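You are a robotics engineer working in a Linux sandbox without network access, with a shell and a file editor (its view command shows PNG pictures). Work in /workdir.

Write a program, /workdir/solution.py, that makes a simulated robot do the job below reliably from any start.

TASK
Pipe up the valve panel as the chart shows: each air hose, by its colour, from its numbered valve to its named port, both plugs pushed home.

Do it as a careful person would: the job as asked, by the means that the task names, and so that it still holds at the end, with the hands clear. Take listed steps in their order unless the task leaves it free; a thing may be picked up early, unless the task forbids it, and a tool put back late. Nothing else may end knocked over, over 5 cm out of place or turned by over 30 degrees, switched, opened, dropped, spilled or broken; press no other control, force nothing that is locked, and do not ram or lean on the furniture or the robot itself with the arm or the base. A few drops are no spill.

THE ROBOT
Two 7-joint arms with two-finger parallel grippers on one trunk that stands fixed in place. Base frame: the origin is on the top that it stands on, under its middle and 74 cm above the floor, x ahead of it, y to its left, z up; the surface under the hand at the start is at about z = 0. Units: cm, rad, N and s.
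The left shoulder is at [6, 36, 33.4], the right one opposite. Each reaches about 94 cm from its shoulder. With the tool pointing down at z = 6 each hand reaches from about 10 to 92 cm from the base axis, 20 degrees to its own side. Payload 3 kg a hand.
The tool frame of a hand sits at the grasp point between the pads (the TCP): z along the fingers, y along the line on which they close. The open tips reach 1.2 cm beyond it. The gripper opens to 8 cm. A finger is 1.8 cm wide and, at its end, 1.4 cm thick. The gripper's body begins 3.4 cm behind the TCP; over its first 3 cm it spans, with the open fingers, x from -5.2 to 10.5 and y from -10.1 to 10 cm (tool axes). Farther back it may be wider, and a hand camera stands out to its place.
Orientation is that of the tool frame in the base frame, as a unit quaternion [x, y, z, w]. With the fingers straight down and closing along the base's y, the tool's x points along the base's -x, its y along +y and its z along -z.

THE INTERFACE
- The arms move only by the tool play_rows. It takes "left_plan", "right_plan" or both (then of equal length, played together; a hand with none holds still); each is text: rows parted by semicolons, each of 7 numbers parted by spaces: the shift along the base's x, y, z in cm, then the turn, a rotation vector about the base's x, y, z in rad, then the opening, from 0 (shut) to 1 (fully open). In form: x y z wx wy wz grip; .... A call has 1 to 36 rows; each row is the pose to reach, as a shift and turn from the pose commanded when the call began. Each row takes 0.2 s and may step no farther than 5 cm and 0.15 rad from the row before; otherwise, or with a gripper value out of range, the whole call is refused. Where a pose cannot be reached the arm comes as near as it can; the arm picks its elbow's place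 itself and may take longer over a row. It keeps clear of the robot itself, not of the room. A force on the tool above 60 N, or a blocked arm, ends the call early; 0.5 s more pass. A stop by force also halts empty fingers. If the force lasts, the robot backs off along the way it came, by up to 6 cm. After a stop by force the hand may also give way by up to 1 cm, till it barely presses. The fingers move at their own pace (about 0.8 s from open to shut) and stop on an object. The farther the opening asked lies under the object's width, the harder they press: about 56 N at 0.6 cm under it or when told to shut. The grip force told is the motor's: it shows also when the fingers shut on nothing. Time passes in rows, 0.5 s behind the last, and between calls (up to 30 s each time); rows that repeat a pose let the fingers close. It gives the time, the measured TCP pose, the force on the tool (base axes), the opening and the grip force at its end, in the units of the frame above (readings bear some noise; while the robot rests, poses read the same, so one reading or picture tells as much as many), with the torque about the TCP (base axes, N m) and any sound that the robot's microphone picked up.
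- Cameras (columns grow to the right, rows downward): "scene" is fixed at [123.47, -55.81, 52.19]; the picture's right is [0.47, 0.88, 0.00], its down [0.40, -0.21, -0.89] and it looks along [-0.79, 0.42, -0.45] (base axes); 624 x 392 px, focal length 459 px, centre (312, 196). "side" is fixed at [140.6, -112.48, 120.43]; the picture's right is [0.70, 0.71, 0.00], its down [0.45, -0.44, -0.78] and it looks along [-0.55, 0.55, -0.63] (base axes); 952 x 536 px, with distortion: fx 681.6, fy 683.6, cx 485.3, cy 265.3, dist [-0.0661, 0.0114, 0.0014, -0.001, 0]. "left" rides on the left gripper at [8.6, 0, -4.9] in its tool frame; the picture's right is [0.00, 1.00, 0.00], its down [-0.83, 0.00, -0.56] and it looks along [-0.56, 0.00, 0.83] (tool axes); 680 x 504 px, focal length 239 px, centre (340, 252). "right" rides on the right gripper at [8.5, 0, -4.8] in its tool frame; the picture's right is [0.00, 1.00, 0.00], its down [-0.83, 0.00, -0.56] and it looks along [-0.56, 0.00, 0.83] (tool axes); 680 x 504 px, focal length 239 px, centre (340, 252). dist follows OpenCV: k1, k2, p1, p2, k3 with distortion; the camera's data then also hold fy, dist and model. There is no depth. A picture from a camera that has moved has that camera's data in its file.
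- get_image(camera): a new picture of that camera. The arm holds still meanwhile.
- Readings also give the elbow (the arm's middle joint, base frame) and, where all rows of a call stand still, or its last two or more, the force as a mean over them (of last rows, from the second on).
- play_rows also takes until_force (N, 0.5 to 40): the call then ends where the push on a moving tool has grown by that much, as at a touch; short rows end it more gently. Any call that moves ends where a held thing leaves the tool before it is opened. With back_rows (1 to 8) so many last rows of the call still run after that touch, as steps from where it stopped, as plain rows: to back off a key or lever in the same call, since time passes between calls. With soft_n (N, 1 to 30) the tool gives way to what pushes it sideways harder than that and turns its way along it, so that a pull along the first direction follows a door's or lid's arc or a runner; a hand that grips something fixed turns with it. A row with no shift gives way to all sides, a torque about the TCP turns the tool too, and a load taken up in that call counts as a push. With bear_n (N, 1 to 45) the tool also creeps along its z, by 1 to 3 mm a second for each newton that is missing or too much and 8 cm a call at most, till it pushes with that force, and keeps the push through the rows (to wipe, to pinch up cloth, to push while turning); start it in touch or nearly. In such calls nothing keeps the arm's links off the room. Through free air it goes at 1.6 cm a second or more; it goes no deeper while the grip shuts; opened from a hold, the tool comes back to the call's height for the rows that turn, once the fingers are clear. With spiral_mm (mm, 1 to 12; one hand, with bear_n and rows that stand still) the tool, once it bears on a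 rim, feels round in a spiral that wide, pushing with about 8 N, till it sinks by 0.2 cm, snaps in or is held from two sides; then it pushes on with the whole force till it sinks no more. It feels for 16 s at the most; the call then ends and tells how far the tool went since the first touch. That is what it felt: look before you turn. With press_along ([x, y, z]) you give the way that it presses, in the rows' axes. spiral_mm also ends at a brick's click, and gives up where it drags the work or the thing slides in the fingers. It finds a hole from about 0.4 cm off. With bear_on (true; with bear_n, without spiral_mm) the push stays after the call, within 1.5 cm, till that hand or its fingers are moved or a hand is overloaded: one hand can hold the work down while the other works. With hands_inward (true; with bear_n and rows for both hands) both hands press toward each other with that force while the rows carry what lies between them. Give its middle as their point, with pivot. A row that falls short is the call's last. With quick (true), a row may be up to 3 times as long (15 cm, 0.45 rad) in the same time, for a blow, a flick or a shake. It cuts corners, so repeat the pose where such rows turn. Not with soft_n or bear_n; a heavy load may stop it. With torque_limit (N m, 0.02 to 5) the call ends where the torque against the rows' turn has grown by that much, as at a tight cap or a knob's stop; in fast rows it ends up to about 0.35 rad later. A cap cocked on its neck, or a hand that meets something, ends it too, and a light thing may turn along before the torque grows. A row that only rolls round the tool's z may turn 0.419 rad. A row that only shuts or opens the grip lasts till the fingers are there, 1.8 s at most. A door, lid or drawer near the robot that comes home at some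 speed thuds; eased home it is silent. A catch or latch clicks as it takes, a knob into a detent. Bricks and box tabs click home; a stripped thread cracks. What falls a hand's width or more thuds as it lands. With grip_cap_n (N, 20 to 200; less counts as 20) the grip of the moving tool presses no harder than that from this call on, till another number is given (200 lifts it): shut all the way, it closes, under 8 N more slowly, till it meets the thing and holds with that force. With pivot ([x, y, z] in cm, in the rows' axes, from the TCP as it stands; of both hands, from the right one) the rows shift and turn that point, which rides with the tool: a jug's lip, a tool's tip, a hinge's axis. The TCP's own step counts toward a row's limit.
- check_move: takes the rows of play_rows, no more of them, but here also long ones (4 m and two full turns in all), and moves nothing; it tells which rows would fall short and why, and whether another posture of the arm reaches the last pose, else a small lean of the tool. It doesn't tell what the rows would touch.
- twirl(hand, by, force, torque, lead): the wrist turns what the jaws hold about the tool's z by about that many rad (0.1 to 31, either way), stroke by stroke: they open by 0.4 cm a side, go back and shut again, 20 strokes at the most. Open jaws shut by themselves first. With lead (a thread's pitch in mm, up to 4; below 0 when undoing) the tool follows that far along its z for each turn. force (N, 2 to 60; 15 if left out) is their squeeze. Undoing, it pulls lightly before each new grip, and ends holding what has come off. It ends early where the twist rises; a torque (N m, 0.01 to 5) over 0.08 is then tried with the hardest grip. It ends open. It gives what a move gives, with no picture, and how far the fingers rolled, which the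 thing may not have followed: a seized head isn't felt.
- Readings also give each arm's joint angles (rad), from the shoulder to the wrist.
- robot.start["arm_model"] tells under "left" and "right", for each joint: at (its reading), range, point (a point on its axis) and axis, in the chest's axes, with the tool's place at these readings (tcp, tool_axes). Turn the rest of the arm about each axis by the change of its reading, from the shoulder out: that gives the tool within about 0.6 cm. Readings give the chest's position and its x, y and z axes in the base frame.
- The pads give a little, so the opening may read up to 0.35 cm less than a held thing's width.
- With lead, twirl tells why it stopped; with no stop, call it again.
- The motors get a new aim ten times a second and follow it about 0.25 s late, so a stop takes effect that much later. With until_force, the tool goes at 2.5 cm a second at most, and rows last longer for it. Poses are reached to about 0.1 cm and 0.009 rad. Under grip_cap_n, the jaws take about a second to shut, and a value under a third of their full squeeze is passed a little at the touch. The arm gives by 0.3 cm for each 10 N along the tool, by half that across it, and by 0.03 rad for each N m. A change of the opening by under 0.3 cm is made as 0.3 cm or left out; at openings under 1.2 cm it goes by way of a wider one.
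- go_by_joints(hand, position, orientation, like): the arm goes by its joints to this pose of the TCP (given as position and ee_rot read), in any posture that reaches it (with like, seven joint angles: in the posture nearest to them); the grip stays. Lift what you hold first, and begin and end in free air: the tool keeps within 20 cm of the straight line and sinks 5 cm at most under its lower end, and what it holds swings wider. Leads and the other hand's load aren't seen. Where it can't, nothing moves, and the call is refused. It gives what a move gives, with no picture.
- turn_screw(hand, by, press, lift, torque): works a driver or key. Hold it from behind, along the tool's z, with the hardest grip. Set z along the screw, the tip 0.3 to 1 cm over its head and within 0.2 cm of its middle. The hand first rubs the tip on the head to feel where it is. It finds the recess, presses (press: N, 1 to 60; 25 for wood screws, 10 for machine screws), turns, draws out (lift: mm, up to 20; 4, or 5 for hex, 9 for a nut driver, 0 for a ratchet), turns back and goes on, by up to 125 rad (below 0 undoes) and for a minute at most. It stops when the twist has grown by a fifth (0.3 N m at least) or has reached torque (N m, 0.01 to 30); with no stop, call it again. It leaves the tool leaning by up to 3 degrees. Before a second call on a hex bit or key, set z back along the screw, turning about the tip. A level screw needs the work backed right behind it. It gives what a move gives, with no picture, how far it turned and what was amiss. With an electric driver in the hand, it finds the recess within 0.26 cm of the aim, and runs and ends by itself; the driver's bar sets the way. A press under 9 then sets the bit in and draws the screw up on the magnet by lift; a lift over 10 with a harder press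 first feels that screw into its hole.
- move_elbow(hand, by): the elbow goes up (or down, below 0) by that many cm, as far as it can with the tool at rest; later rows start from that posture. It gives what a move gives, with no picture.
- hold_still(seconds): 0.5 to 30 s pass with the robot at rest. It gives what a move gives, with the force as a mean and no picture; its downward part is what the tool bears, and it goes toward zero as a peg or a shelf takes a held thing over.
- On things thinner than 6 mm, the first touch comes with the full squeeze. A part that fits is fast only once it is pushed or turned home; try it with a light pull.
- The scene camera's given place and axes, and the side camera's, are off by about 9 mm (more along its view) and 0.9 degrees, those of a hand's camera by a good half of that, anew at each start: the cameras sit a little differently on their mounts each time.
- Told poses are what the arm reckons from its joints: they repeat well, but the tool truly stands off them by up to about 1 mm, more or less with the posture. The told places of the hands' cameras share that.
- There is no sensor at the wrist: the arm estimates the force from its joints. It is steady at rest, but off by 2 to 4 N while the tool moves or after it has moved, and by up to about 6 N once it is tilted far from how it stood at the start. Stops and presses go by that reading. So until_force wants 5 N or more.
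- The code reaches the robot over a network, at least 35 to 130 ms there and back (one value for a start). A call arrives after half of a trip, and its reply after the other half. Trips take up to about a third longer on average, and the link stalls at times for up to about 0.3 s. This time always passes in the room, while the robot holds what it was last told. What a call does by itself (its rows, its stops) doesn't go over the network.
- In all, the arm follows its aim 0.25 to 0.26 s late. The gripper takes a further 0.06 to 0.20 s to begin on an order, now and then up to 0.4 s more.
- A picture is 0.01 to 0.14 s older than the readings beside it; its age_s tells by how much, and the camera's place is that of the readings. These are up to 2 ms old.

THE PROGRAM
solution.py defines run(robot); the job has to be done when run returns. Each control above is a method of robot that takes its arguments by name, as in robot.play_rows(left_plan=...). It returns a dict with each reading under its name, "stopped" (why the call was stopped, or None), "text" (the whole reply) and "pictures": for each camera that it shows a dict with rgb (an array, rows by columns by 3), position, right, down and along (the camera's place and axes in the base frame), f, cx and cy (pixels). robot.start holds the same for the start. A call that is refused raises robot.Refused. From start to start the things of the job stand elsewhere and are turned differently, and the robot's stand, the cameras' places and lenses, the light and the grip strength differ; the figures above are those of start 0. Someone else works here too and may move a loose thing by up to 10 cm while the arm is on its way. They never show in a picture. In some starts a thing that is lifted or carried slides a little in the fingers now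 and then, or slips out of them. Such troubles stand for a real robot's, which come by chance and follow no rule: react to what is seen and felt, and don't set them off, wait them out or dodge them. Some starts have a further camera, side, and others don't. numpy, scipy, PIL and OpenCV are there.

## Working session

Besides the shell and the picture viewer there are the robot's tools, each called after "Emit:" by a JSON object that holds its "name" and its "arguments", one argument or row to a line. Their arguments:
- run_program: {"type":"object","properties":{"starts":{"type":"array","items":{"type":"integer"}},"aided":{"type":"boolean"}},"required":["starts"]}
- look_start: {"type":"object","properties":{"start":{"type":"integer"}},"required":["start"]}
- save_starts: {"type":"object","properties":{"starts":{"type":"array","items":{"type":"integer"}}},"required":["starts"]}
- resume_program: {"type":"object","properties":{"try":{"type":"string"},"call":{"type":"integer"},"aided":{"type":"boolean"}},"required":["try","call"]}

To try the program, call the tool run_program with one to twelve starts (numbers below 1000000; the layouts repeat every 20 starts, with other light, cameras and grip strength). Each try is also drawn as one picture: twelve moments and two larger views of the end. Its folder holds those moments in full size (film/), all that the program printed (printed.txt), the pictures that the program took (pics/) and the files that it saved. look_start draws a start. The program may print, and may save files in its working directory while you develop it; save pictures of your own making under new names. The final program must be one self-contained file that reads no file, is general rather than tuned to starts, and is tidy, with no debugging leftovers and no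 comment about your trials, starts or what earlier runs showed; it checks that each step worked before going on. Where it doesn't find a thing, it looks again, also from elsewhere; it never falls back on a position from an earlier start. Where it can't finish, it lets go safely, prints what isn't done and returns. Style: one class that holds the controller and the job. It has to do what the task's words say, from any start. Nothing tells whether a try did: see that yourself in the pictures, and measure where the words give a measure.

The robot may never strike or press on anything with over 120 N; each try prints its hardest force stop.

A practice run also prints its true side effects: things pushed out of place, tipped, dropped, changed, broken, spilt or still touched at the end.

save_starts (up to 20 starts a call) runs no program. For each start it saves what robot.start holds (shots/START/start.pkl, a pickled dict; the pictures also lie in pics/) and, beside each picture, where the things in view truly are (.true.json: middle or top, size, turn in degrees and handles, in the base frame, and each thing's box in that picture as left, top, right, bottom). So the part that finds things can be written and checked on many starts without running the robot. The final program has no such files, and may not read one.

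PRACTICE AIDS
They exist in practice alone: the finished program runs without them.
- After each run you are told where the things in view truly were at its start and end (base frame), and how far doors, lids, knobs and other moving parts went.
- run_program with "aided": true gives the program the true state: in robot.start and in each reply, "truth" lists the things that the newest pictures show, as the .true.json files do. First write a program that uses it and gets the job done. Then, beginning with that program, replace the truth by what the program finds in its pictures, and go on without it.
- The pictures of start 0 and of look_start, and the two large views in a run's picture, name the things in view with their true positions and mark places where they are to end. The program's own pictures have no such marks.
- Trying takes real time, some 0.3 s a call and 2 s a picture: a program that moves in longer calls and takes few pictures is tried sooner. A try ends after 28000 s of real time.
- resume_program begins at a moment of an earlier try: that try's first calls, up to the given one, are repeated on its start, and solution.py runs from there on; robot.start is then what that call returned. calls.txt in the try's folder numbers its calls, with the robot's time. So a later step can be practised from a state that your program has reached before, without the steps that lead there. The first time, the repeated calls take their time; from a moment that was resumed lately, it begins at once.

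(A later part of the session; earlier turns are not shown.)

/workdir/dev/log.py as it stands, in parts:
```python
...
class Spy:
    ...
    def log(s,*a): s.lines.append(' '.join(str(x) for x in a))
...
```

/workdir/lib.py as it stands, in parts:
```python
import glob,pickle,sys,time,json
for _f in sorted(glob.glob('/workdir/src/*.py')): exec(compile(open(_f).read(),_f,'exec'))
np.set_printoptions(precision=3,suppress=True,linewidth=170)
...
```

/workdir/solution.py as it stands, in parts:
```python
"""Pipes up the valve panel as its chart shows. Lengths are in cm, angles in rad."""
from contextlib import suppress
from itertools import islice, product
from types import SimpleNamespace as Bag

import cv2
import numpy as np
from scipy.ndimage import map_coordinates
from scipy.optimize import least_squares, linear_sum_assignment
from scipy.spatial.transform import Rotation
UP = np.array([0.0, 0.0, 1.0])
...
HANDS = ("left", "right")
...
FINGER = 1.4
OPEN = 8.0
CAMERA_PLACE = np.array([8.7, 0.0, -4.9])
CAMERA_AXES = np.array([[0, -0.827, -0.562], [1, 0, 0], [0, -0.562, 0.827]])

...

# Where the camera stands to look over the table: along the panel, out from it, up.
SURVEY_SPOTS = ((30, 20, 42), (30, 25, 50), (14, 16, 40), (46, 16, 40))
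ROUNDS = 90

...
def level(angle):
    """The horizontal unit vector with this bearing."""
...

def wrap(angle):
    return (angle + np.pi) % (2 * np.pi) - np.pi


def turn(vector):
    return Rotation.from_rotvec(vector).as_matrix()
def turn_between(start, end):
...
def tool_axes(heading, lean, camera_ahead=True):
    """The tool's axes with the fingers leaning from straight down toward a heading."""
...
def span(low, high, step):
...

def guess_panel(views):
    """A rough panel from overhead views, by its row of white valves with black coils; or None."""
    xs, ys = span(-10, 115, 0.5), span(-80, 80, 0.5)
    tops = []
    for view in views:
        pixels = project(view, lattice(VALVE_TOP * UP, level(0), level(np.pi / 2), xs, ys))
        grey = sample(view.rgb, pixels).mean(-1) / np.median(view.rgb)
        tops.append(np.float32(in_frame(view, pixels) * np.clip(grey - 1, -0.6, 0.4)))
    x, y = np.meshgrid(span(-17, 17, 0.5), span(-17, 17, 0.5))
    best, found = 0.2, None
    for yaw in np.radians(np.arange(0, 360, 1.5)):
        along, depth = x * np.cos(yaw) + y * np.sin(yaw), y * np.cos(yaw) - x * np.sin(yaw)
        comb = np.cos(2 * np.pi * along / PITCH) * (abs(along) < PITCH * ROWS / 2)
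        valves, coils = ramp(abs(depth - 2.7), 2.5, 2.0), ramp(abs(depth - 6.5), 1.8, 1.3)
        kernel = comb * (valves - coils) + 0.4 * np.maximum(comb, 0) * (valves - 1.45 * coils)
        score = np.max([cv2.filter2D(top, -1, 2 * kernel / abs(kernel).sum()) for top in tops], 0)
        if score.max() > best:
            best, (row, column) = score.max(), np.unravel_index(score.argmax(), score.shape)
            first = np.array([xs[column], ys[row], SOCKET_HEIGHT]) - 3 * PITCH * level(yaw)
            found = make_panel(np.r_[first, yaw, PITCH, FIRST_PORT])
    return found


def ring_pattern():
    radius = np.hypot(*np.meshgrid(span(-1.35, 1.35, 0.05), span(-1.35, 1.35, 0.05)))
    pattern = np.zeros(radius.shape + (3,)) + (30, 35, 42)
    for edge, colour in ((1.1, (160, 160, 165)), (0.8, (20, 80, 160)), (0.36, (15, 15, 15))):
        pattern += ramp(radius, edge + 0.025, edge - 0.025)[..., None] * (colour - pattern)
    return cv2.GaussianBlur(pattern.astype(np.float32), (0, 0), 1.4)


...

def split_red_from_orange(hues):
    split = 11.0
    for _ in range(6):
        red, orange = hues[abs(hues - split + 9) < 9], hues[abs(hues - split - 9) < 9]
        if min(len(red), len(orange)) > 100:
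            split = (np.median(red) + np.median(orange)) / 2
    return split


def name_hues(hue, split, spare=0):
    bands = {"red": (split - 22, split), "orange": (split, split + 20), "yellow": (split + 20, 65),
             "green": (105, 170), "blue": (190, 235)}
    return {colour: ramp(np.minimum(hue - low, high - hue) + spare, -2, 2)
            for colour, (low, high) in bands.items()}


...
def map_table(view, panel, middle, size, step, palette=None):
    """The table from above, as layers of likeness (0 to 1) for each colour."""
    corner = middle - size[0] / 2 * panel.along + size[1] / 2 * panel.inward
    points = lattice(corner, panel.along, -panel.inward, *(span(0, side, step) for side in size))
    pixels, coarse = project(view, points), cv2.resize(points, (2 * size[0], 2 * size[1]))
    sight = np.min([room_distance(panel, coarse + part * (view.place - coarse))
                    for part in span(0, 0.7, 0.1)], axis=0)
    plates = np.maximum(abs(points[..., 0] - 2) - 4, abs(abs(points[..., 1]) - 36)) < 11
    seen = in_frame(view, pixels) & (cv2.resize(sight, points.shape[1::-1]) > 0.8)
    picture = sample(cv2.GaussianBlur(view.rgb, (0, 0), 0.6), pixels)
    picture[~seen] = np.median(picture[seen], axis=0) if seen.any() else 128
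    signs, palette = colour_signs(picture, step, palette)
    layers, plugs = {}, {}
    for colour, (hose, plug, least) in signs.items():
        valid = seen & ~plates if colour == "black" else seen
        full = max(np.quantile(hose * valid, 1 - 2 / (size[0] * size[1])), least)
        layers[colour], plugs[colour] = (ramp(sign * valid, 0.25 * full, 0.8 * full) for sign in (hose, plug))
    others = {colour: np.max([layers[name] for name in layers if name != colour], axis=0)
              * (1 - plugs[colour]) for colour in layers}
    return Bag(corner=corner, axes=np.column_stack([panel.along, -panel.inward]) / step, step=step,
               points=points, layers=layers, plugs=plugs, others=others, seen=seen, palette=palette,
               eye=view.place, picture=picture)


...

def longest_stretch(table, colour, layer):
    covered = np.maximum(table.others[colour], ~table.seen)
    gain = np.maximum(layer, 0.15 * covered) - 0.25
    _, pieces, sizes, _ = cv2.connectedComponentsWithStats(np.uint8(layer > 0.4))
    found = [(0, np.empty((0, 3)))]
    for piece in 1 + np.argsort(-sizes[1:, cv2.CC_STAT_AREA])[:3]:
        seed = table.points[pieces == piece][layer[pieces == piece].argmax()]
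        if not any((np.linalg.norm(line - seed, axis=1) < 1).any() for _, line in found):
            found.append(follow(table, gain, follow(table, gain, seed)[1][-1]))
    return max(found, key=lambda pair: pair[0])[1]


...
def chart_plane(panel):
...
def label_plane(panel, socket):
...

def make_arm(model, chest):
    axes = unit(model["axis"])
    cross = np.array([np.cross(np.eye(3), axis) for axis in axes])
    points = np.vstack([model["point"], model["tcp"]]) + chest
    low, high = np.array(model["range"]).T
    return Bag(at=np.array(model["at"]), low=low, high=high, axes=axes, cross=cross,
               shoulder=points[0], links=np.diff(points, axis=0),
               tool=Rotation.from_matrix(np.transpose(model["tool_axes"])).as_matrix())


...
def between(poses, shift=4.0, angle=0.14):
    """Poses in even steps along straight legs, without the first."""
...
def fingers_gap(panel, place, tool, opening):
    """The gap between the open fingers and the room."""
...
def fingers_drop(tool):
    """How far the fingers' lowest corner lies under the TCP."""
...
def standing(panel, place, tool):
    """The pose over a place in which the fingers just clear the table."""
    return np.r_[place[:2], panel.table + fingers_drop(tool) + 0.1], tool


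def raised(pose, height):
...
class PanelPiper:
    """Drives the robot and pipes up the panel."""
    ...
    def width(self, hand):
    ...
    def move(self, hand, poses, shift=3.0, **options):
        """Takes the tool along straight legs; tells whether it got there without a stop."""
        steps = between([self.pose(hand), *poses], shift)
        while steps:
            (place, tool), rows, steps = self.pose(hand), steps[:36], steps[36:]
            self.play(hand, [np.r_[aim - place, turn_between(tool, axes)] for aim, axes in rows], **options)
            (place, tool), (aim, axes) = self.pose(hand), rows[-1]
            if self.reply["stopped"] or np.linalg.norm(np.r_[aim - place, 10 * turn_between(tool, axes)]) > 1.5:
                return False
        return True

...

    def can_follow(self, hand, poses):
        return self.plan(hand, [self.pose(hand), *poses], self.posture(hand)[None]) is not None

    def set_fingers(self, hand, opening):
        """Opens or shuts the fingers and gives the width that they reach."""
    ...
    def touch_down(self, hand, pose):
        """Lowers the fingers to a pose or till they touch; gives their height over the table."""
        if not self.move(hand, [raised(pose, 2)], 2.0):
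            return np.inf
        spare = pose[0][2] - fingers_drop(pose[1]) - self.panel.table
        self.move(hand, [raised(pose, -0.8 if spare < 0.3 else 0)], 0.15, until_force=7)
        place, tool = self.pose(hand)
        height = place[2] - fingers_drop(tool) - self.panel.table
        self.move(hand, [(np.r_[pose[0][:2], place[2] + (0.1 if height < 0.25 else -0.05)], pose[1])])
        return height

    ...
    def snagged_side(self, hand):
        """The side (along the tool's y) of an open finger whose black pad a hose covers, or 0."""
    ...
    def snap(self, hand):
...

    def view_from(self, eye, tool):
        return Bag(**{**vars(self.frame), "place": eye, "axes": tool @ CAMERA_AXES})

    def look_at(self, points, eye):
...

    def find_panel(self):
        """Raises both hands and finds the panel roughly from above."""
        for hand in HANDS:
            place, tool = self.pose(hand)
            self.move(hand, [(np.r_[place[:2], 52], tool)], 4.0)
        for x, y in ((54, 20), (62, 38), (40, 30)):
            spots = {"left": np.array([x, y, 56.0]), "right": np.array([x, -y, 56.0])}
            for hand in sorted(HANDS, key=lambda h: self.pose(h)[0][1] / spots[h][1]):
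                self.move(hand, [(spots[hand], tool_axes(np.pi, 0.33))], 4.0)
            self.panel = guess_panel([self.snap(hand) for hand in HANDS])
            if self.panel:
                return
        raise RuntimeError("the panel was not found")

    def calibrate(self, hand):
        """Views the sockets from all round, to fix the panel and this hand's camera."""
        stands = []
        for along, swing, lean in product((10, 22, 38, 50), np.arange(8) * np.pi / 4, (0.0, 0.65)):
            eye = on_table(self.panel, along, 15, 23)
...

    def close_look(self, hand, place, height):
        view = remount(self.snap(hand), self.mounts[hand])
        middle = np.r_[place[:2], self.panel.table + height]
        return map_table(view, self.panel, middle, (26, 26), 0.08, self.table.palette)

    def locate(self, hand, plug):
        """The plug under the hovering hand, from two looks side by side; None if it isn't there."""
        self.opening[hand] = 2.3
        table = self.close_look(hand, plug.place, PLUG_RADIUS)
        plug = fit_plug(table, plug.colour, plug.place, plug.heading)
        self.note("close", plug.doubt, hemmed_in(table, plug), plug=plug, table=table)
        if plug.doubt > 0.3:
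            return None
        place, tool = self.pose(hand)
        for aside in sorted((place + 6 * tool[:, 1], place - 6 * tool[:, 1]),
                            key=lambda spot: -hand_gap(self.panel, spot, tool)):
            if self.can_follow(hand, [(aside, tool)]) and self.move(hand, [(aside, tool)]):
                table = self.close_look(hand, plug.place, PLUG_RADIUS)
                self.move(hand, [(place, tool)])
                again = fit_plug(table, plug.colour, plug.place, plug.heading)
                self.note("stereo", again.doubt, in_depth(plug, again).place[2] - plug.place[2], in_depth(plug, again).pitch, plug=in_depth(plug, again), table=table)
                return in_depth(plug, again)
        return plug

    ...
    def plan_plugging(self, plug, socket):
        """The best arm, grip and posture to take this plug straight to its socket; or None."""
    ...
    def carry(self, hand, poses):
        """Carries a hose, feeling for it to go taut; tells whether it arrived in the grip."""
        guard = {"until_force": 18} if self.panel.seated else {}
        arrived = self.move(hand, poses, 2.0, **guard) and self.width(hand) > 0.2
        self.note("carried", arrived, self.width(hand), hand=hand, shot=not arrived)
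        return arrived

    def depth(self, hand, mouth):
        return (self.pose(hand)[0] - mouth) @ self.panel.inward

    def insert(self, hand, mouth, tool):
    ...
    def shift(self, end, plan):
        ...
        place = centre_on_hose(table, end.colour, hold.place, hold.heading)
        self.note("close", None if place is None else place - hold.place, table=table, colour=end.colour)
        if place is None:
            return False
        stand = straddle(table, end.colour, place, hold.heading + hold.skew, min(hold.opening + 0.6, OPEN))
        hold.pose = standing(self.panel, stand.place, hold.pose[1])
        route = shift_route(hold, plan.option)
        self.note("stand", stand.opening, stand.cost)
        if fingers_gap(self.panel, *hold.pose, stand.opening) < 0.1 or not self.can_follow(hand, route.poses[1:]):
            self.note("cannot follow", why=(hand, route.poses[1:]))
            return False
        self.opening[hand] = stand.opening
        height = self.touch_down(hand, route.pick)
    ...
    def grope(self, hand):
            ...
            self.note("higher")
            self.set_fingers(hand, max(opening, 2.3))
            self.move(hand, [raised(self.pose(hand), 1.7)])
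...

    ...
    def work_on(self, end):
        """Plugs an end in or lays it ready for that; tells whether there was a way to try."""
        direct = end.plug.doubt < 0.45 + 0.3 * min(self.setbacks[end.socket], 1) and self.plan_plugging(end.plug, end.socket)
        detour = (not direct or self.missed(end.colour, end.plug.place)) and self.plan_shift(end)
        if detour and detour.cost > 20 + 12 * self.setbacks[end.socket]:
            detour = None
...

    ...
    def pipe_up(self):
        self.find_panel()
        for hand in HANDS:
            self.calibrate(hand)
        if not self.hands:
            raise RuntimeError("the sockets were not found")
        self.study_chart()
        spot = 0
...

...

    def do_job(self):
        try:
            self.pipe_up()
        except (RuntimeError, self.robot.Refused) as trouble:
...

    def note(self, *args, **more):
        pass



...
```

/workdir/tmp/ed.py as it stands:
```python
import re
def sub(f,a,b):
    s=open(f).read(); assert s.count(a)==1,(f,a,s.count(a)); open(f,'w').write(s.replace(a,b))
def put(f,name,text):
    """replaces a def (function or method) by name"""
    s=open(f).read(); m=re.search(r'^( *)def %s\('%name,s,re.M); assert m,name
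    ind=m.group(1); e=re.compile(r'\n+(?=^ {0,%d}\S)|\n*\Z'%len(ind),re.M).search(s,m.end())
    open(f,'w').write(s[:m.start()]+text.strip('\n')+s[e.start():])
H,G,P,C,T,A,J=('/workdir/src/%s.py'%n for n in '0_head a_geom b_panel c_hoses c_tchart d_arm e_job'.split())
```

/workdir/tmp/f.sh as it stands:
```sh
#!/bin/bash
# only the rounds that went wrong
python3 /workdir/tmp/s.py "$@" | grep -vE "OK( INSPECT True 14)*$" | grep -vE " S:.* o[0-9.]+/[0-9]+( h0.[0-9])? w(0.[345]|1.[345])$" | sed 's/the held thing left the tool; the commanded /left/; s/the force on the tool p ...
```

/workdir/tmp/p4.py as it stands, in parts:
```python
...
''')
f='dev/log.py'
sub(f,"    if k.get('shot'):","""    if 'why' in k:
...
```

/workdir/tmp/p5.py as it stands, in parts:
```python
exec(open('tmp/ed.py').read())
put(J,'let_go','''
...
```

View /workdir/tmp/a.png

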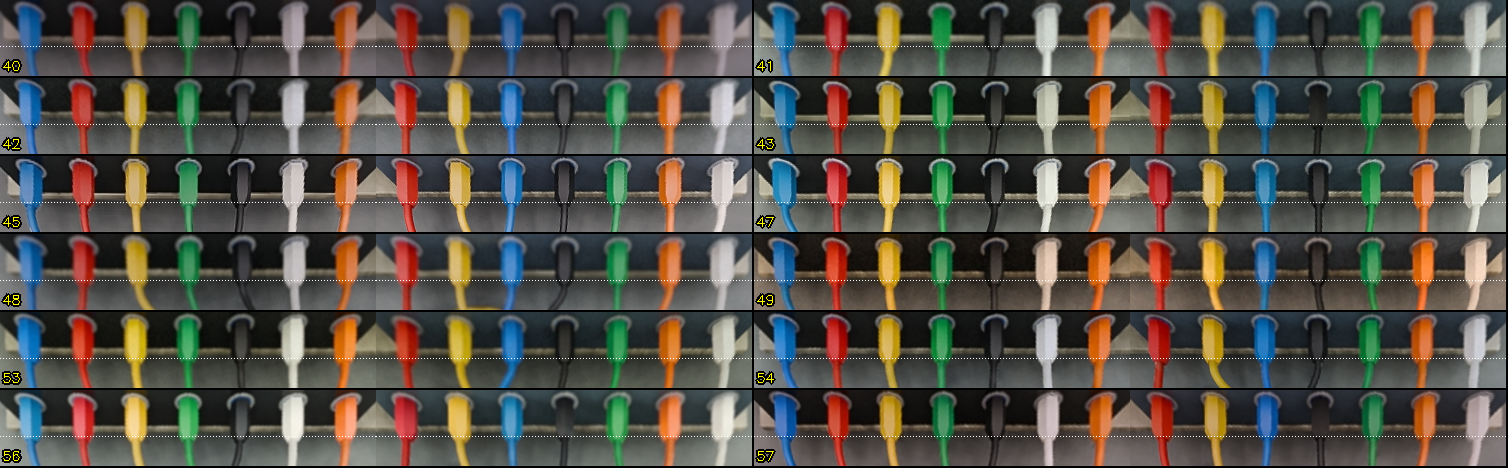

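```bash
cd /workdir
W=135 tmp/f.sh 015_start{40,48,54,49,56,47} | sed 's/ t[0-9]* / /'
```

```text
== 015_start40
51 yel8 (49,3,-1.5)
72 yel8 (49,3,-1.5)
116 yel8 (50,1,-1.6) d0.33
139 yel8 (49,1,-1.6) d0.30
312 yel8 (34,6,-0.7) r.70 h0.9 w0.3
449 gre3 (-3,25,1.8) l.32 h1.1 w2.2
479 bla4 (-0,22,2.3) d0.22 L31 l.32 D0.31
501 gre3 (9,24,-2.9) l.32 h1.5 w2.2
563 bla4 (4,27,2.6) d0.30 L25 l.32 h1.5 w2.3
577 gre3 (5,27,3.0) l.32 h1.4 w2.3
591 bla4 (3,27,2.6) d0.30 L17 blk l.32 S:l b0 k0.4 l-0.0 c32 (10,1,0.0) o1.8/17 h1.5 w1.7
621 gre3 (11,30,-2.9) l.32 h1.6 w2.3
655 gre3 (11,28,2.9) l.32 h0.9 w0.0
672 bla4 (7,29,2.8) d0.24 L34 l.32 h1.4 w2.2
702 bla4 (7,29,2.9) d0.16 L32 blk l.32 S:l b5 k0 l0.0 c3 (1,-4,0.0) o1.6/1 cannot follow 2/11:clear-0.3
== 015_start48
53 blu9 (55,2,-1.7)
93 blu9 (54,2,-1.7)
118 blu9 (54,2,-1.7)
419 gre11 (57,23,-1.1) S:l b12 k0 l-0.0 c7 (-13,-5,0.0) o1.6/1 w0.4 snag -1.00 True inhand snag -1.00 True inhand snag -1.00 True 
573 yel2 (24,22,-2.7) L58 r.32 h0.6 w1.3
589 red7 (50,35,-2.8) S:l b9 k0 l0.0 c6 (-5,-9,-1.0) o1.6/1 w0.3 snag 1.00 False inhand
671 yel2 (26,22,-2.6) L58 blk r.32 S:l b15 k0.4 l-0.3 c21 (0,4,-1.0)R o1.6/21 h0.7 w0.4 LOST/STOP@688 w0.40
701 yel2 (26,22,-2.6) L59 blk r.32 S:r b15 k0.4 l0.0 c25 (-3,3,-0.5) o1.5/16 h0.6 w0.4 LOST/STOP@716 w0.42
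727 yel2 (26,22,-2.6) L59 blk r.32 S:l b19 k0.8 l-0.3 c22 (-2,10,-1.5) o3.3/17 higher h0.9 w0.4 LOST/STOP@746 w0.40 snag -1.00 Fa
762 yel2 (26,22,-2.6) L59 blk r.32 S:r b0 k0.4 l0.0 c24 (-3,2,0.0) o3.7/17 w1.3 LOST/STOP@776 w1.30
787 yel2 (25,22,-2.4) L58 blk r.32 S:r b41 k-0.8 l0.3 c28 (-1,4,-0.5) o2.0/2 !792:  at 94 hinf w2.5
798 yel2 (25,22,-2.4) L60 blk r.32 S:r b0 k0.4 l0.0 c32 (1,4,-1.0) o3.5/14 w1.3 LOST/STOP@807 w1.30
818 yel2 (27,23,-2.4) L60 r.32 z0.28 p-0.02 h0.6 w1.2
834 yel2 (27,23,-2.4) L61 blk r.32 S:r b5 k0 l0.0 c16 (2,3,0.0) o1.7/4 w0.4 LOST/STOP@843 w0.45
870 yel2 (45,9,3.1) d0.44 L21 S:r b0 k-0.4 l0.0 c8 (-6,4,0.0) o1.9/1 higher higher h0.7 w0.0
== 015_start54
76 bla10 (53,3,-1.5) d0.18
97 bla10 (54,3,-1.6) d0.23
123 bla10 (54,3,-1.5) S:r b57 k1.1 l0.6 c39 (1,25,-1.5) o3.6/11 h2.7 w3.6 snag -1.00 False inhand
190 bla10 (54,3,-1.6) S:r b41 k1.1 l0.6 c23 (-15,20,-1.5) o6.7/2 h3.0 w6.6
203 bla10 (54,3,-1.6) S:r b41 k1.1 l0.6 c29 (-15,20,-1.5) o6.2/2 higher higher h1.3 w0.0
393 ora6 (12,9,0.9) d0.35 l.32 D0.16 z0.35 p-0.05 h1.3 w0.3
425 ora6 (17,14,0.2) l.32 z0.42 p0.03 h0.6 w1.2
595 bla10 (51,10,-1.3) d0.32 L71 l.32 h1.0 w2.3
614 whi13 (69,18,-1.3) r.32RR !625: the arm was blocked (arm near the robot's bo cannot follow 0/17:ikRR !635: the arm was blocke
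641 bla10 (51,10,-1.2) d0.22 L71 blk l.32 S:l b28 k-0.4 l0.0 c15 (-4,6,-1.0) o1.8/8 h0.4 w0.4 LOST/STOP@655 w0.47
757 bla10 (49,9,-1.1) d0.33 l.32 D0.33
782 bla10 (44,10,-0.8) d0.17 l.32 D0.19 h1.1 w2.3
797 bla10 (44,9,-0.5) d0.22 blk l.32 S:l b28 k0 l0.0 c25 (-7,-0,-0.5) o2.1/13 w0.4 LOST/STOP@807 w0.46
819 bla10 (44,10,-0.6) d0.17 blk l.32 S:l b19 k0.4 l0.0 c23 (3,3,-1.0) o1.5/17 h1.0 w0.4
== 015_start49
256 gre3 (8,21,1.5) l.32 h0.3 w1.4 !269: left f0.7 BEHIND x@280 T85
292 gre3 (12,2,0.7) S:r b5 k-0.4 l-0.3 c10 (-8,12,-0.5) o2.0/1 h3.1 w2.0
334 gre3 (12,2,0.7) S:r b5 k-0.4 l-0.3 c14 (-8,12,-0.5) o2.2/1 h3.2 w2.1
426 blu9 (55,18,-2.0) l.32 h1.0 w2.2
442 blu9 (55,18,-2.0) blk l.32 S:r b12 k-0.4 l0.0 c16 (19,-1,0.5)R closeNone
502 whi13 (54,30,-1.0) S:l b23 k0 l-0.3 c12 (-19,-17,0.5) o1.6/1 w0.4 snag -1.00 True snag -1.00 True snag -1.00 True snag -1.00 
545 whi13 (28,6,2.1) d0.84 L35 S:l b5 k0.8 l0.6 c11 (-8,17,0.0) closeNone
== 015_start56
210 gre11 (52,17,-1.0) l.32 h1.4 w2.2
230 bla10 (50,15,-1.2) d0.22 l.32 D0.18 h1.2 w2.2
246 gre11 (52,17,-1.0) blk l.32 S:l b9 k0 l-0.3 c8 (17,-8,-1.0) o1.6/1 w0.3 snag 1.00 True inhand snag 1.00 True inhand
275 blu9 (56,14,-1.6) l.32 h0.6 w1.4 f2.1 x@290 T35
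355 gre3 (9,23,2.1) l.32 h1.2 w2.3
374 gre11 (63,2,-0.7) d0.57 S:r b12 k0.4 l0.3 c18 (8,11,0.0) o1.2/56 h1.1 w0.4
396 yel8 (65,10,-1.6) S:r b7 k-0.4 l0.6 c6 (-7,7,1.5) o1.7/21 h0.2 w0.2
465 yel8 (63,15,-1.3) l.32 h0.9 w1.4 !480: left LOST/STOP@482 w0.00 T96
== 015_start47
178 bla4 (2,16,1.2) l.32 w1.4 T96 f-0.1 x@194 f-0.0 x@199 f0.0 x@204 T109
216 bla10 (61,6,-1.5) S:l b23 k0 l0.3 c17 (1,10,-1.0) o2.9/11 w0.8
280 blu0 (8,15,1.4) r.32 h1.0 w2.3
297 whi5 (1,21,1.4) r.32 h1.2 w2.2
314 blu0 (8,15,1.4) blk r.32 S:l b15 k0 l0.0 c18 (-2,-3,0.0) o2.8/12 h0.6 w0.6
441 gre11 (55,18,-1.3) S:r b19 k0.4 l0.3 c14 (-1,-7,0.0)R o1.5/7 hinf w1.5
```

```bash
cd /workdir && grep -c "arm was blocked" runs/01[345]*/log.txt | grep -v ":0"; awk '{n=($1=="#")?$2:$1} n>=615&&n<=628' runs/015_start54/log.txt | sed 's/REFUSED.*/REF/; s/  */ /g' | cut -c1-230; python3 tmp/m2.py 3 015_start40:s479 015_start40:s591 015_start40:s702 015_start48:s701 015_start48:s870 015_start54:s782
```

```text
runs/013_start2/log.txt:1
runs/015_start54/log.txt:2
615 1306.4 go_b l [58.27, 23.38, 45.28] F [-0.6, -1.5, 0.9] w 7.98 q [ 0.27 -0.09 -0.1 1.87 0.22 1.36 0.31] dq 0.03 
616 1308.7 go_b l [41.8, 63.24, 53.98] F [1.6, -0.5, 2.6] w 7.98 q [-0.65 -0.43 -0.03 2.02 0.08 1.39 -0.43] dq 0.01 
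617 1310.3 go_b l [24.22, 71.8, 57.08] F [0.9, -0.1, 3.2] w 7.98 q [-1.14 -0.6 0.03 2.1 0.02 1.4 -0.81] dq 0.04 
618 1312.4 go_b r [26.74, -78.92, 33.61] F [-1.3, 0.5, 1.4] w 7.96 q [-0.27 -0.45 -0.72 2.47 -0.82 0.9 -1.01] dq 0.02 
619 go_by_joints right REF
620 1314.3 go_b r [33.77, -63.25, 13.91] F [-0.4, -2.9, -2.0] w 7.96 q [ 0.44 -0.29 -1.34 2.78 -1.52 0.45 -1.18] dq 0.04 
621 1315.8 play r [33.43, -58.56, 11.29] F [1.4, -1.8, -0.3] w 7.96 q [ 0.37 -0.08 -1.23 2.83 -1.61 0.2 -1.19] 
622 go_by_joints right REF
623 1316.9 play r [32.69, -55.11, 9.65] F [2.2, -0.7, 0.0] w 7.96 q [ 0.39 0.01 -1.22 2.85 -1.74 0.07 -1.13] 
624 pic 106 right close_look/locate
# 624 close 0.04 False
625 1317.8 play r [32.67, -55.07, 9.66] F [0.8, -1.4, 0.3] w 2.26 q [ 0.39 0.01 -1.22 2.85 -1.74 0.07 -1.13] stopped in row 1 (right hand): the arm was blocked (arm near the robot's body); the commanded pose is now the measured on
626 1318.9 play r [38.01, -52.55, 9.57] F [-0.5, -1.8, -1.2] w 2.26 q [ 0.46 0.09 -1.09 2.81 -1.39 0.07 -1.26] 
627 pic 107 right close_look/locate
628 1320.3 play r [32.73, -55.09, 9.75] F [1.4, 0.8, 0.0] w 2.26 q [ 0.22 0. -1.06 2.85 -1.74 0.08 -1.14] 
# 628 stereo 0.04 0.00 0.00
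# 628 cannot follow 0/17:ik
```

View /workdir/tmp/a.png

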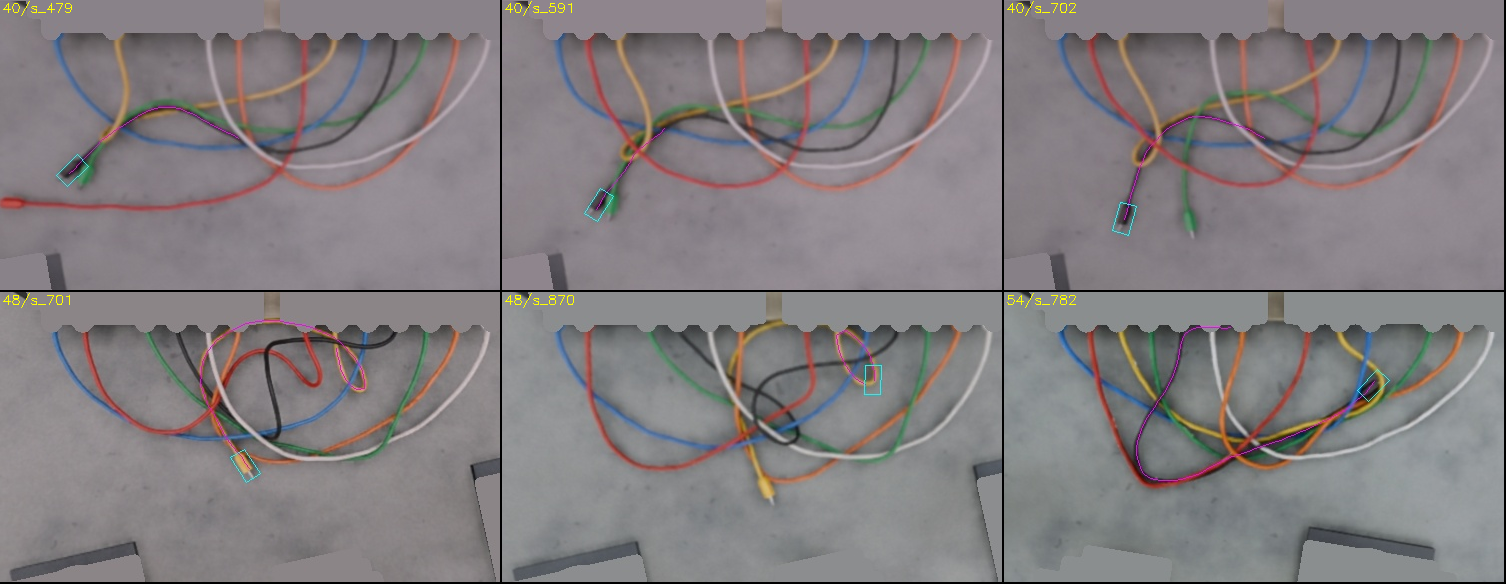

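```bash
cd /workdir && export OMP_NUM_THREADS=1 && cat > tmp/p6.py <<'E'
exec(open('tmp/ed.py').read())
put(J,'let_go','''
    def let_go(self, hand, opening=NARROW):
        """Opens the fingers, draws the hand up and shakes off a hose that came along."""
        if self.opening[hand] == 0:
            self.set_fingers(hand, max(self.width(hand) + 0.9, opening))
        place, tool = self.pose(hand)
        free = (self.draw_up(hand, place + 3 * UP - 1.5 * tool[:, 2])
                and self.draw_up(hand, above(self.panel, place - 6 * tool[:, 2], 14)))
        for height in span(15, 30, 3):
            side = self.snagged_side(hand)
            if free and not side:
                return
            self.note("snag", side, free, hand=hand, shot=True)
            self.slip_aside(hand, side)
            free = self.draw_up(hand, above(self.panel, self.pose(hand)[0], height))
''')
put(J,'draw_up','''
    def draw_up(self, hand, place):
        """Rises to a place and opens wide if there is room; tells whether nothing held it back."""
        if not self.move(hand, [(place, self.pose(hand)[1])], until_force=14) and self.reply["stopped"]:
            return False
        if self.opening[hand] < OPEN and fingers_gap(self.panel, *self.pose(hand), OPEN) > 0.2:
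            self.set_fingers(hand, OPEN)
        return True

    def slip_aside(self, hand, side):
        """Dips, turns and sidesteps the hand, so that a hose slides off the finger on that side."""
        place, tool = self.pose(hand)
        for height in span(4, 24, 0.5):
            step = 5 * side * tool[:, 1] + 7 * level(self.random.uniform(-np.pi, np.pi))
            aim = (above(self.panel, place + step, height), turn(self.random.uniform(-0.8, 0.8) * UP) @ tool)
            gap = min(fingers_gap(self.panel, *pose, self.width(hand))
                      for pose in between([(place, tool), aim]))
            if gap > 1 and self.can_follow(hand, [aim]):
                self.move(hand, [aim], until_force=14)
                return
''')
sub(P,'''def guess_panel(''','''def above(panel, place, height):
    """The point straight over or under a place at this height above the table."""
    return np.r_[place[:2], panel.table + height]


def guess_panel(''')
sub(A,"np.r_[place[:2], panel.table + fingers_drop(tool) + 0.1], tool","above(panel, place, fingers_drop(tool) + 0.1), tool")
sub(J,'''        middle = np.r_[place[:2], self.panel.table + height]
''','''        middle = above(self.panel, place, height)
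''')
sub(H,"OPEN = 8.0\n","OPEN = 8.0\nNARROW = 2.3\n")
sub(H,"ROUNDS = 90","ROUNDS = 120")
sub(J,"self.opening[hand] = 2.3","self.opening[hand] = NARROW")
sub(J,"max(opening, 2.3)","max(opening, NARROW)")
sub(J,"if not self.move(hand, [raised(pose, 2)], 2.0):","if not self.move(hand, [raised(pose, 2)], until_force=14):")
sub(J,'''        guard = {"until_force": 18} if self.panel.seated else {}
        arrived = self.move(hand, poses, 2.0, **guard) and self.width(hand) > 0.2
        self.note("carried", arrived, self.width(hand), hand=hand, shot=not arrived)
        return arrived
''','''        return self.move(hand, poses, 2.0, until_force=18) and self.width(hand) > 0.2
''')
s=open('dev/log.py').read()+'''
_carry=PanelPiper.carry
def _c(self,hand,poses):
    a=_carry(self,hand,poses); self.note("carried",a,self.width(hand),hand=hand,shot=not a); return a
PanelPiper.carry=_c
'''
open('dev/log.py','w').write(s)
E
python3 tmp/p6.py; cat > final.py <<'E'
import glob,re
s=''.join(open(f).read() for f in sorted(glob.glob('/workdir/src/*.py')))
s=re.sub(r'^ *self\.note\(.*\n','',s,flags=re.M)
s=s.replace('''
    def note(self, *args, **more):
        pass
''','').replace(', picture=picture)',')')
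s=re.sub(r'\n{4,}','\n\n\n',s).rstrip()+'\n'
compile(s,'s','exec'); open('/workdir/solution.py','w').write(s)
for k,l in enumerate(s.split('\n')):
    if len(l)>110: print(k+1,len(l),l.strip()[:60])
for n in set(re.findall(r'def (\w+)',s)+re.findall(r'^([A-Z_]+) =',s,re.M)):
    if len(re.findall(r'\b%s\b'%n,s))<2: print('unused',n)
E
python3 final.py; wc -l solution.py; cat src/c_tchart.py
```

```text
805 112 if self.reply["stopped"] or np.linalg.norm(np.r_[aim - place
1312 114 if fingers_gap(self.panel, *hold.pose, stand.opening) < 0.1 
1351 125 direct = end.plug.doubt < 0.45 + 0.3 * min(self.setbacks[end
unused wrap
unused __init__
1411 solution.py
# ---------------------------------------------------------------- the chart


def chart_plane(panel):
    down = -0.5 * panel.inward - 0.866 * UP
    return lattice(on_table(panel, 30, -12), panel.along, down, span(-28, 28, 0.1),
                   span(-27, -1, 0.1))


def label_plane(panel, socket):
    return lattice(socket, panel.along, -UP, span(-2.05, 2.05, 0.05), span(-3.8, -1.5, 0.05))


def word_shape(ink):
    """A word's picture cut to its ink and brought to one size, as a unit vector."""
    ink = ramp(ink, np.percentile(ink, 25), np.percentile(ink, 99) + 1e-3)
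    left, top, width, height = cv2.boundingRect(np.uint8(ink > 0.45))
    word = cv2.resize(ink[top:top + max(height, 1), left:left + max(width, 1)], (64, 16))
    word = cv2.GaussianBlur(word, (0, 0), 1.0) - cv2.GaussianBlur(word, (0, 0), 6.0)
    return unit(word.ravel() + 1e-9)


def read_chart(chart_view, label_view, panel):
    """For each colour the numbers of its valve's and its port's socket; None if unsure."""
    sheet = sample(chart_view.rgb, project(chart_view, chart_plane(panel)))
    sheet = np.float32(sheet / np.percentile(sheet, 75, axis=(0, 1)))
    (hue, chroma), grey = hue_and_chroma(sheet), sheet.mean(-1)
    shares = name_hues(hue, split_red_from_orange(hue[chroma > 0.3]))
    masks = {colour: share * chroma > 0.22 for colour, share in shares.items()}
    barred = sum(mask.sum(0) > 3 for mask in masks.values()) >= 4
    barred = barred & (grey[:, [min(4 - barred[::-1].argmax(), -1)]] > 0.6)
    masks["black"] = (grey < 0.45) & (chroma < 0.12)
    middles, spreads = {}, []
    for colour, mask in masks.items():
        mask = cv2.morphologyEx(np.uint8(mask & barred), cv2.MORPH_OPEN, disc(4))
        spots = np.argwhere(mask)[:, ::-1]
        if len(spots) < 600:
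            return None
        ends = [spots[abs(spots[:, 0] - x) < 15].mean(0) for x in np.percentile(spots[:, 0], [1, 99])]
        middles[colour] = np.mean(ends, axis=0)
        spreads.append(ends[1] - ends[0])
    bar, colours = np.median(spreads, axis=0), sorted(middles, key=lambda c: middles[c][1])
    places = np.array([middles[colour] for colour in colours])
    gaps = np.diff(places[:, 1])
    rows = np.r_[0, np.cumsum(np.round(gaps / np.median(gaps)))].astype(int)
    if rows[-1] >= ROWS or len(set(rows)) < len(rows):
        return None
    down, first = np.polyfit(rows, places, 1)
    labels = np.array([word_shape(sample(label_view.rgb, project(
        label_view, label_plane(panel, socket))).mean(-1)) for socket in panel.sockets[ROWS:]])
    best, chart = 0.45, None
    for white in set(range(rows[-1] - ROWS + 1, ROWS)) - set(rows):
        order = sorted(zip([*rows, white], [*colours, "white"]))
        words = np.array([word_shape(-sample(grey, lattice(
            first + row * down, bar, down, span(0.565, 1.08, 0.004), span(-0.5, 0.5, 0.04))))
            for row, _ in order])
        likeness = words @ labels.T
        valves, ports = linear_sum_assignment(-likeness)
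        if likeness[valves, ports].min() > best:
            best = likeness[valves, ports].min()
            chart = {order[valve][1]: (valve, ROWS + port) for valve, port in zip(valves, ports)}
    return chart
```

```bash
cd /workdir && export OMP_NUM_THREADS=1 && grep -c "study_chart" runs/01[45]*/log.txt | cut -d: -f2 | tr '\n' ' '; cat > tmp/p7.py <<'E'
exec(open('tmp/ed.py').read())
sub(H,'''"""Pipes up the valve panel as its chart shows. Lengths are in cm, angles in rad."""
''','''"""Pipes up the valve panel as its chart shows.

The hand cameras find the panel, measure its sockets and read the chart. Then, round by round, the
robot traces the hoses on the table and takes one loose plug to its socket, where it pushes till the
plug snaps in. A plug that is out of reach or hemmed in is laid free first.

Lengths are in cm, angles in rad and forces in N. A pose is a place with the tool's axes.
"""
''')
sub(G,'''def wrap(angle):
    return (angle + np.pi) % (2 * np.pi) - np.pi


''','')
w='wrap=lambda a:(a+np.pi)%(2*np.pi)-np.pi\n'
for f in('dev/log.py','lib.py'): open(f,'a').write(w)
sub(J,'''            if self.reply["stopped"] or np.linalg.norm(np.r_[aim - place, 10 * turn_between(tool, axes)]) > 1.5:
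''','''            shortfall = np.linalg.norm(np.r_[aim - place, 10 * turn_between(tool, axes)])
            if self.reply["stopped"] or shortfall > 1.5:
''')
sub(J,'''        if fingers_gap(self.panel, *hold.pose, stand.opening) < 0.1 or not self.can_follow(hand, route.poses[1:]):
''','''        cramped = fingers_gap(self.panel, *hold.pose, stand.opening) < 0.1
        if cramped or not self.can_follow(hand, route.poses[1:]):
''')
sub(J,'''        direct = end.plug.doubt < 0.45 + 0.3 * min(self.setbacks[end.socket], 1) and self.plan_plugging(end.plug, end.socket)
''','''        setbacks = self.setbacks[end.socket]
        recognised = end.plug.doubt < 0.45 + 0.3 * min(setbacks, 1)
        direct = recognised and self.plan_plugging(end.plug, end.socket)
''')
sub(J,"detour.cost > 20 + 12 * self.setbacks[end.socket]","detour.cost > 20 + 12 * setbacks")
put(J,'find_panel','''
    def find_panel(self):
        """Finds the panel roughly from high above, then measures its sockets from near by."""
        for x, y in SEARCH_SPOTS:
            for hand in HANDS:
                place, tool = self.pose(hand)
                self.move(hand, [(np.r_[place[:2], 52], tool)], 4.0)
            spots = {"left": np.array([x, y, 56.0]), "right": np.array([x, -y, 56.0])}
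            for hand in sorted(HANDS, key=lambda h: self.pose(h)[0][1] / spots[h][1]):
                self.move(hand, [(spots[hand], tool_axes(np.pi, 0.33))], 4.0)
            self.panel, self.socket_views = guess_panel([self.snap(hand) for hand in HANDS]), []
            if self.panel:
                for hand in HANDS:
                    self.calibrate(hand)
            if self.hands:
                return
        raise RuntimeError("the panel was not found")
''')
sub(J,'''        self.find_panel()
        for hand in HANDS:
            self.calibrate(hand)
        if not self.hands:
            raise RuntimeError("the sockets were not found")
''','''        """Works on one loose end after another till all plugs have snapped in and still sit."""
        self.find_panel()
''')
sub(H,"# Where the camera stands to look over","""# Where the hands stand to look for the panel: ahead, and to either side.
SEARCH_SPOTS = ((54, 20), (62, 38), (40, 30))

# Where the camera stands to look over""")
sub(J,'''    def do_job(self):
''','''    def do_job(self):
        """Does the job, or else lets go and tells what is left."""
''')
sub(J,'''    def can_follow(self, hand, poses):
''','''    def can_follow(self, hand, poses):
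        """Whether the arm can follow these poses from the posture that it is in."""
''')
sub(J,'''    def close_look(self, hand, place, height):
''','''    def close_look(self, hand, place, height):
        """A fine map of what lies at this height round a place."""
''')
sub(J,'''    def view_from(self, eye, tool):
''','''    def view_from(self, eye, tool):
        """The view that a hand's camera would have from eye."""
''')
sub(J,'''    def depth(self, hand, mouth):
''','''    def depth(self, hand, mouth):
        """How far the TCP has gone in past its place with the plug at the socket's mouth."""
''')
sub(C,'''def split_red_from_orange(hues):
''','''def split_red_from_orange(hues):
    """The hue midway between red and orange in this light."""
''')
sub(C,'''def name_hues(hue, split, spare=0):
''','''def name_hues(hue, split, spare=0):
    """For each colour, which hues belong to it."""
''')
sub(C,'''def longest_stretch(table, colour, layer):
''','''def longest_stretch(table, colour, layer):
    """The longest unbroken run of hose in a layer; it may pass under other hoses."""
''')
sub(T,'''def chart_plane(panel):
''','''def chart_plane(panel):
    """The points of the chart, which leans behind the panel."""
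''')
sub(T,'''def label_plane(panel, socket):
''','''def label_plane(panel, socket):
    """The points of the label over a port."""
''')
sub(P,'''def ring_pattern():
''','''def ring_pattern():
    """An empty socket from the front: a dark bore in a blue collar in a steel ring."""
''')
sub(A,'''def make_arm(model, chest):
''','''def make_arm(model, chest):
    """An arm's joints and links in the base frame."""
''')
E
python3 tmp/p7.py; python3 final.py; grep -n "note\|print(" solution.py; tail -25 solution.py; rm -rf tmp/src_v4; cp -r src tmp/src_v4; cp solution.py tmp/final_v4.py
```

```text
2 2 2 2 2 2 2 2 2 2 2 2 2 2 2 2 2 2 2 2 2 2 2 2 unused __init__
1429:            print(f"Not plugged in: {self.unfinished()} ({trouble}).")
                break
        raise RuntimeError("found no way to finish")

    def unfinished(self):
        """Names the plugs that are not home."""
        if not self.chart:
            return "all hoses"
        return ", ".join(f"the {colour} hose at its {side}" for colour, sockets in self.chart.items()
                         for side, socket in zip(("valve", "port"), sockets)
                         if socket not in self.panel.seated)

    def do_job(self):
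        """Does the job, or else lets go and tells what is left."""
        try:
            self.pipe_up()
        except (RuntimeError, self.robot.Refused) as trouble:
            for hand in HANDS:
                if self.opening[hand] == 0:
                    with suppress(self.robot.Refused):
                        self.let_go(hand)
            print(f"Not plugged in: {self.unfinished()} ({trouble}).")


def run(robot):
    PanelPiper(robot).do_job()
```

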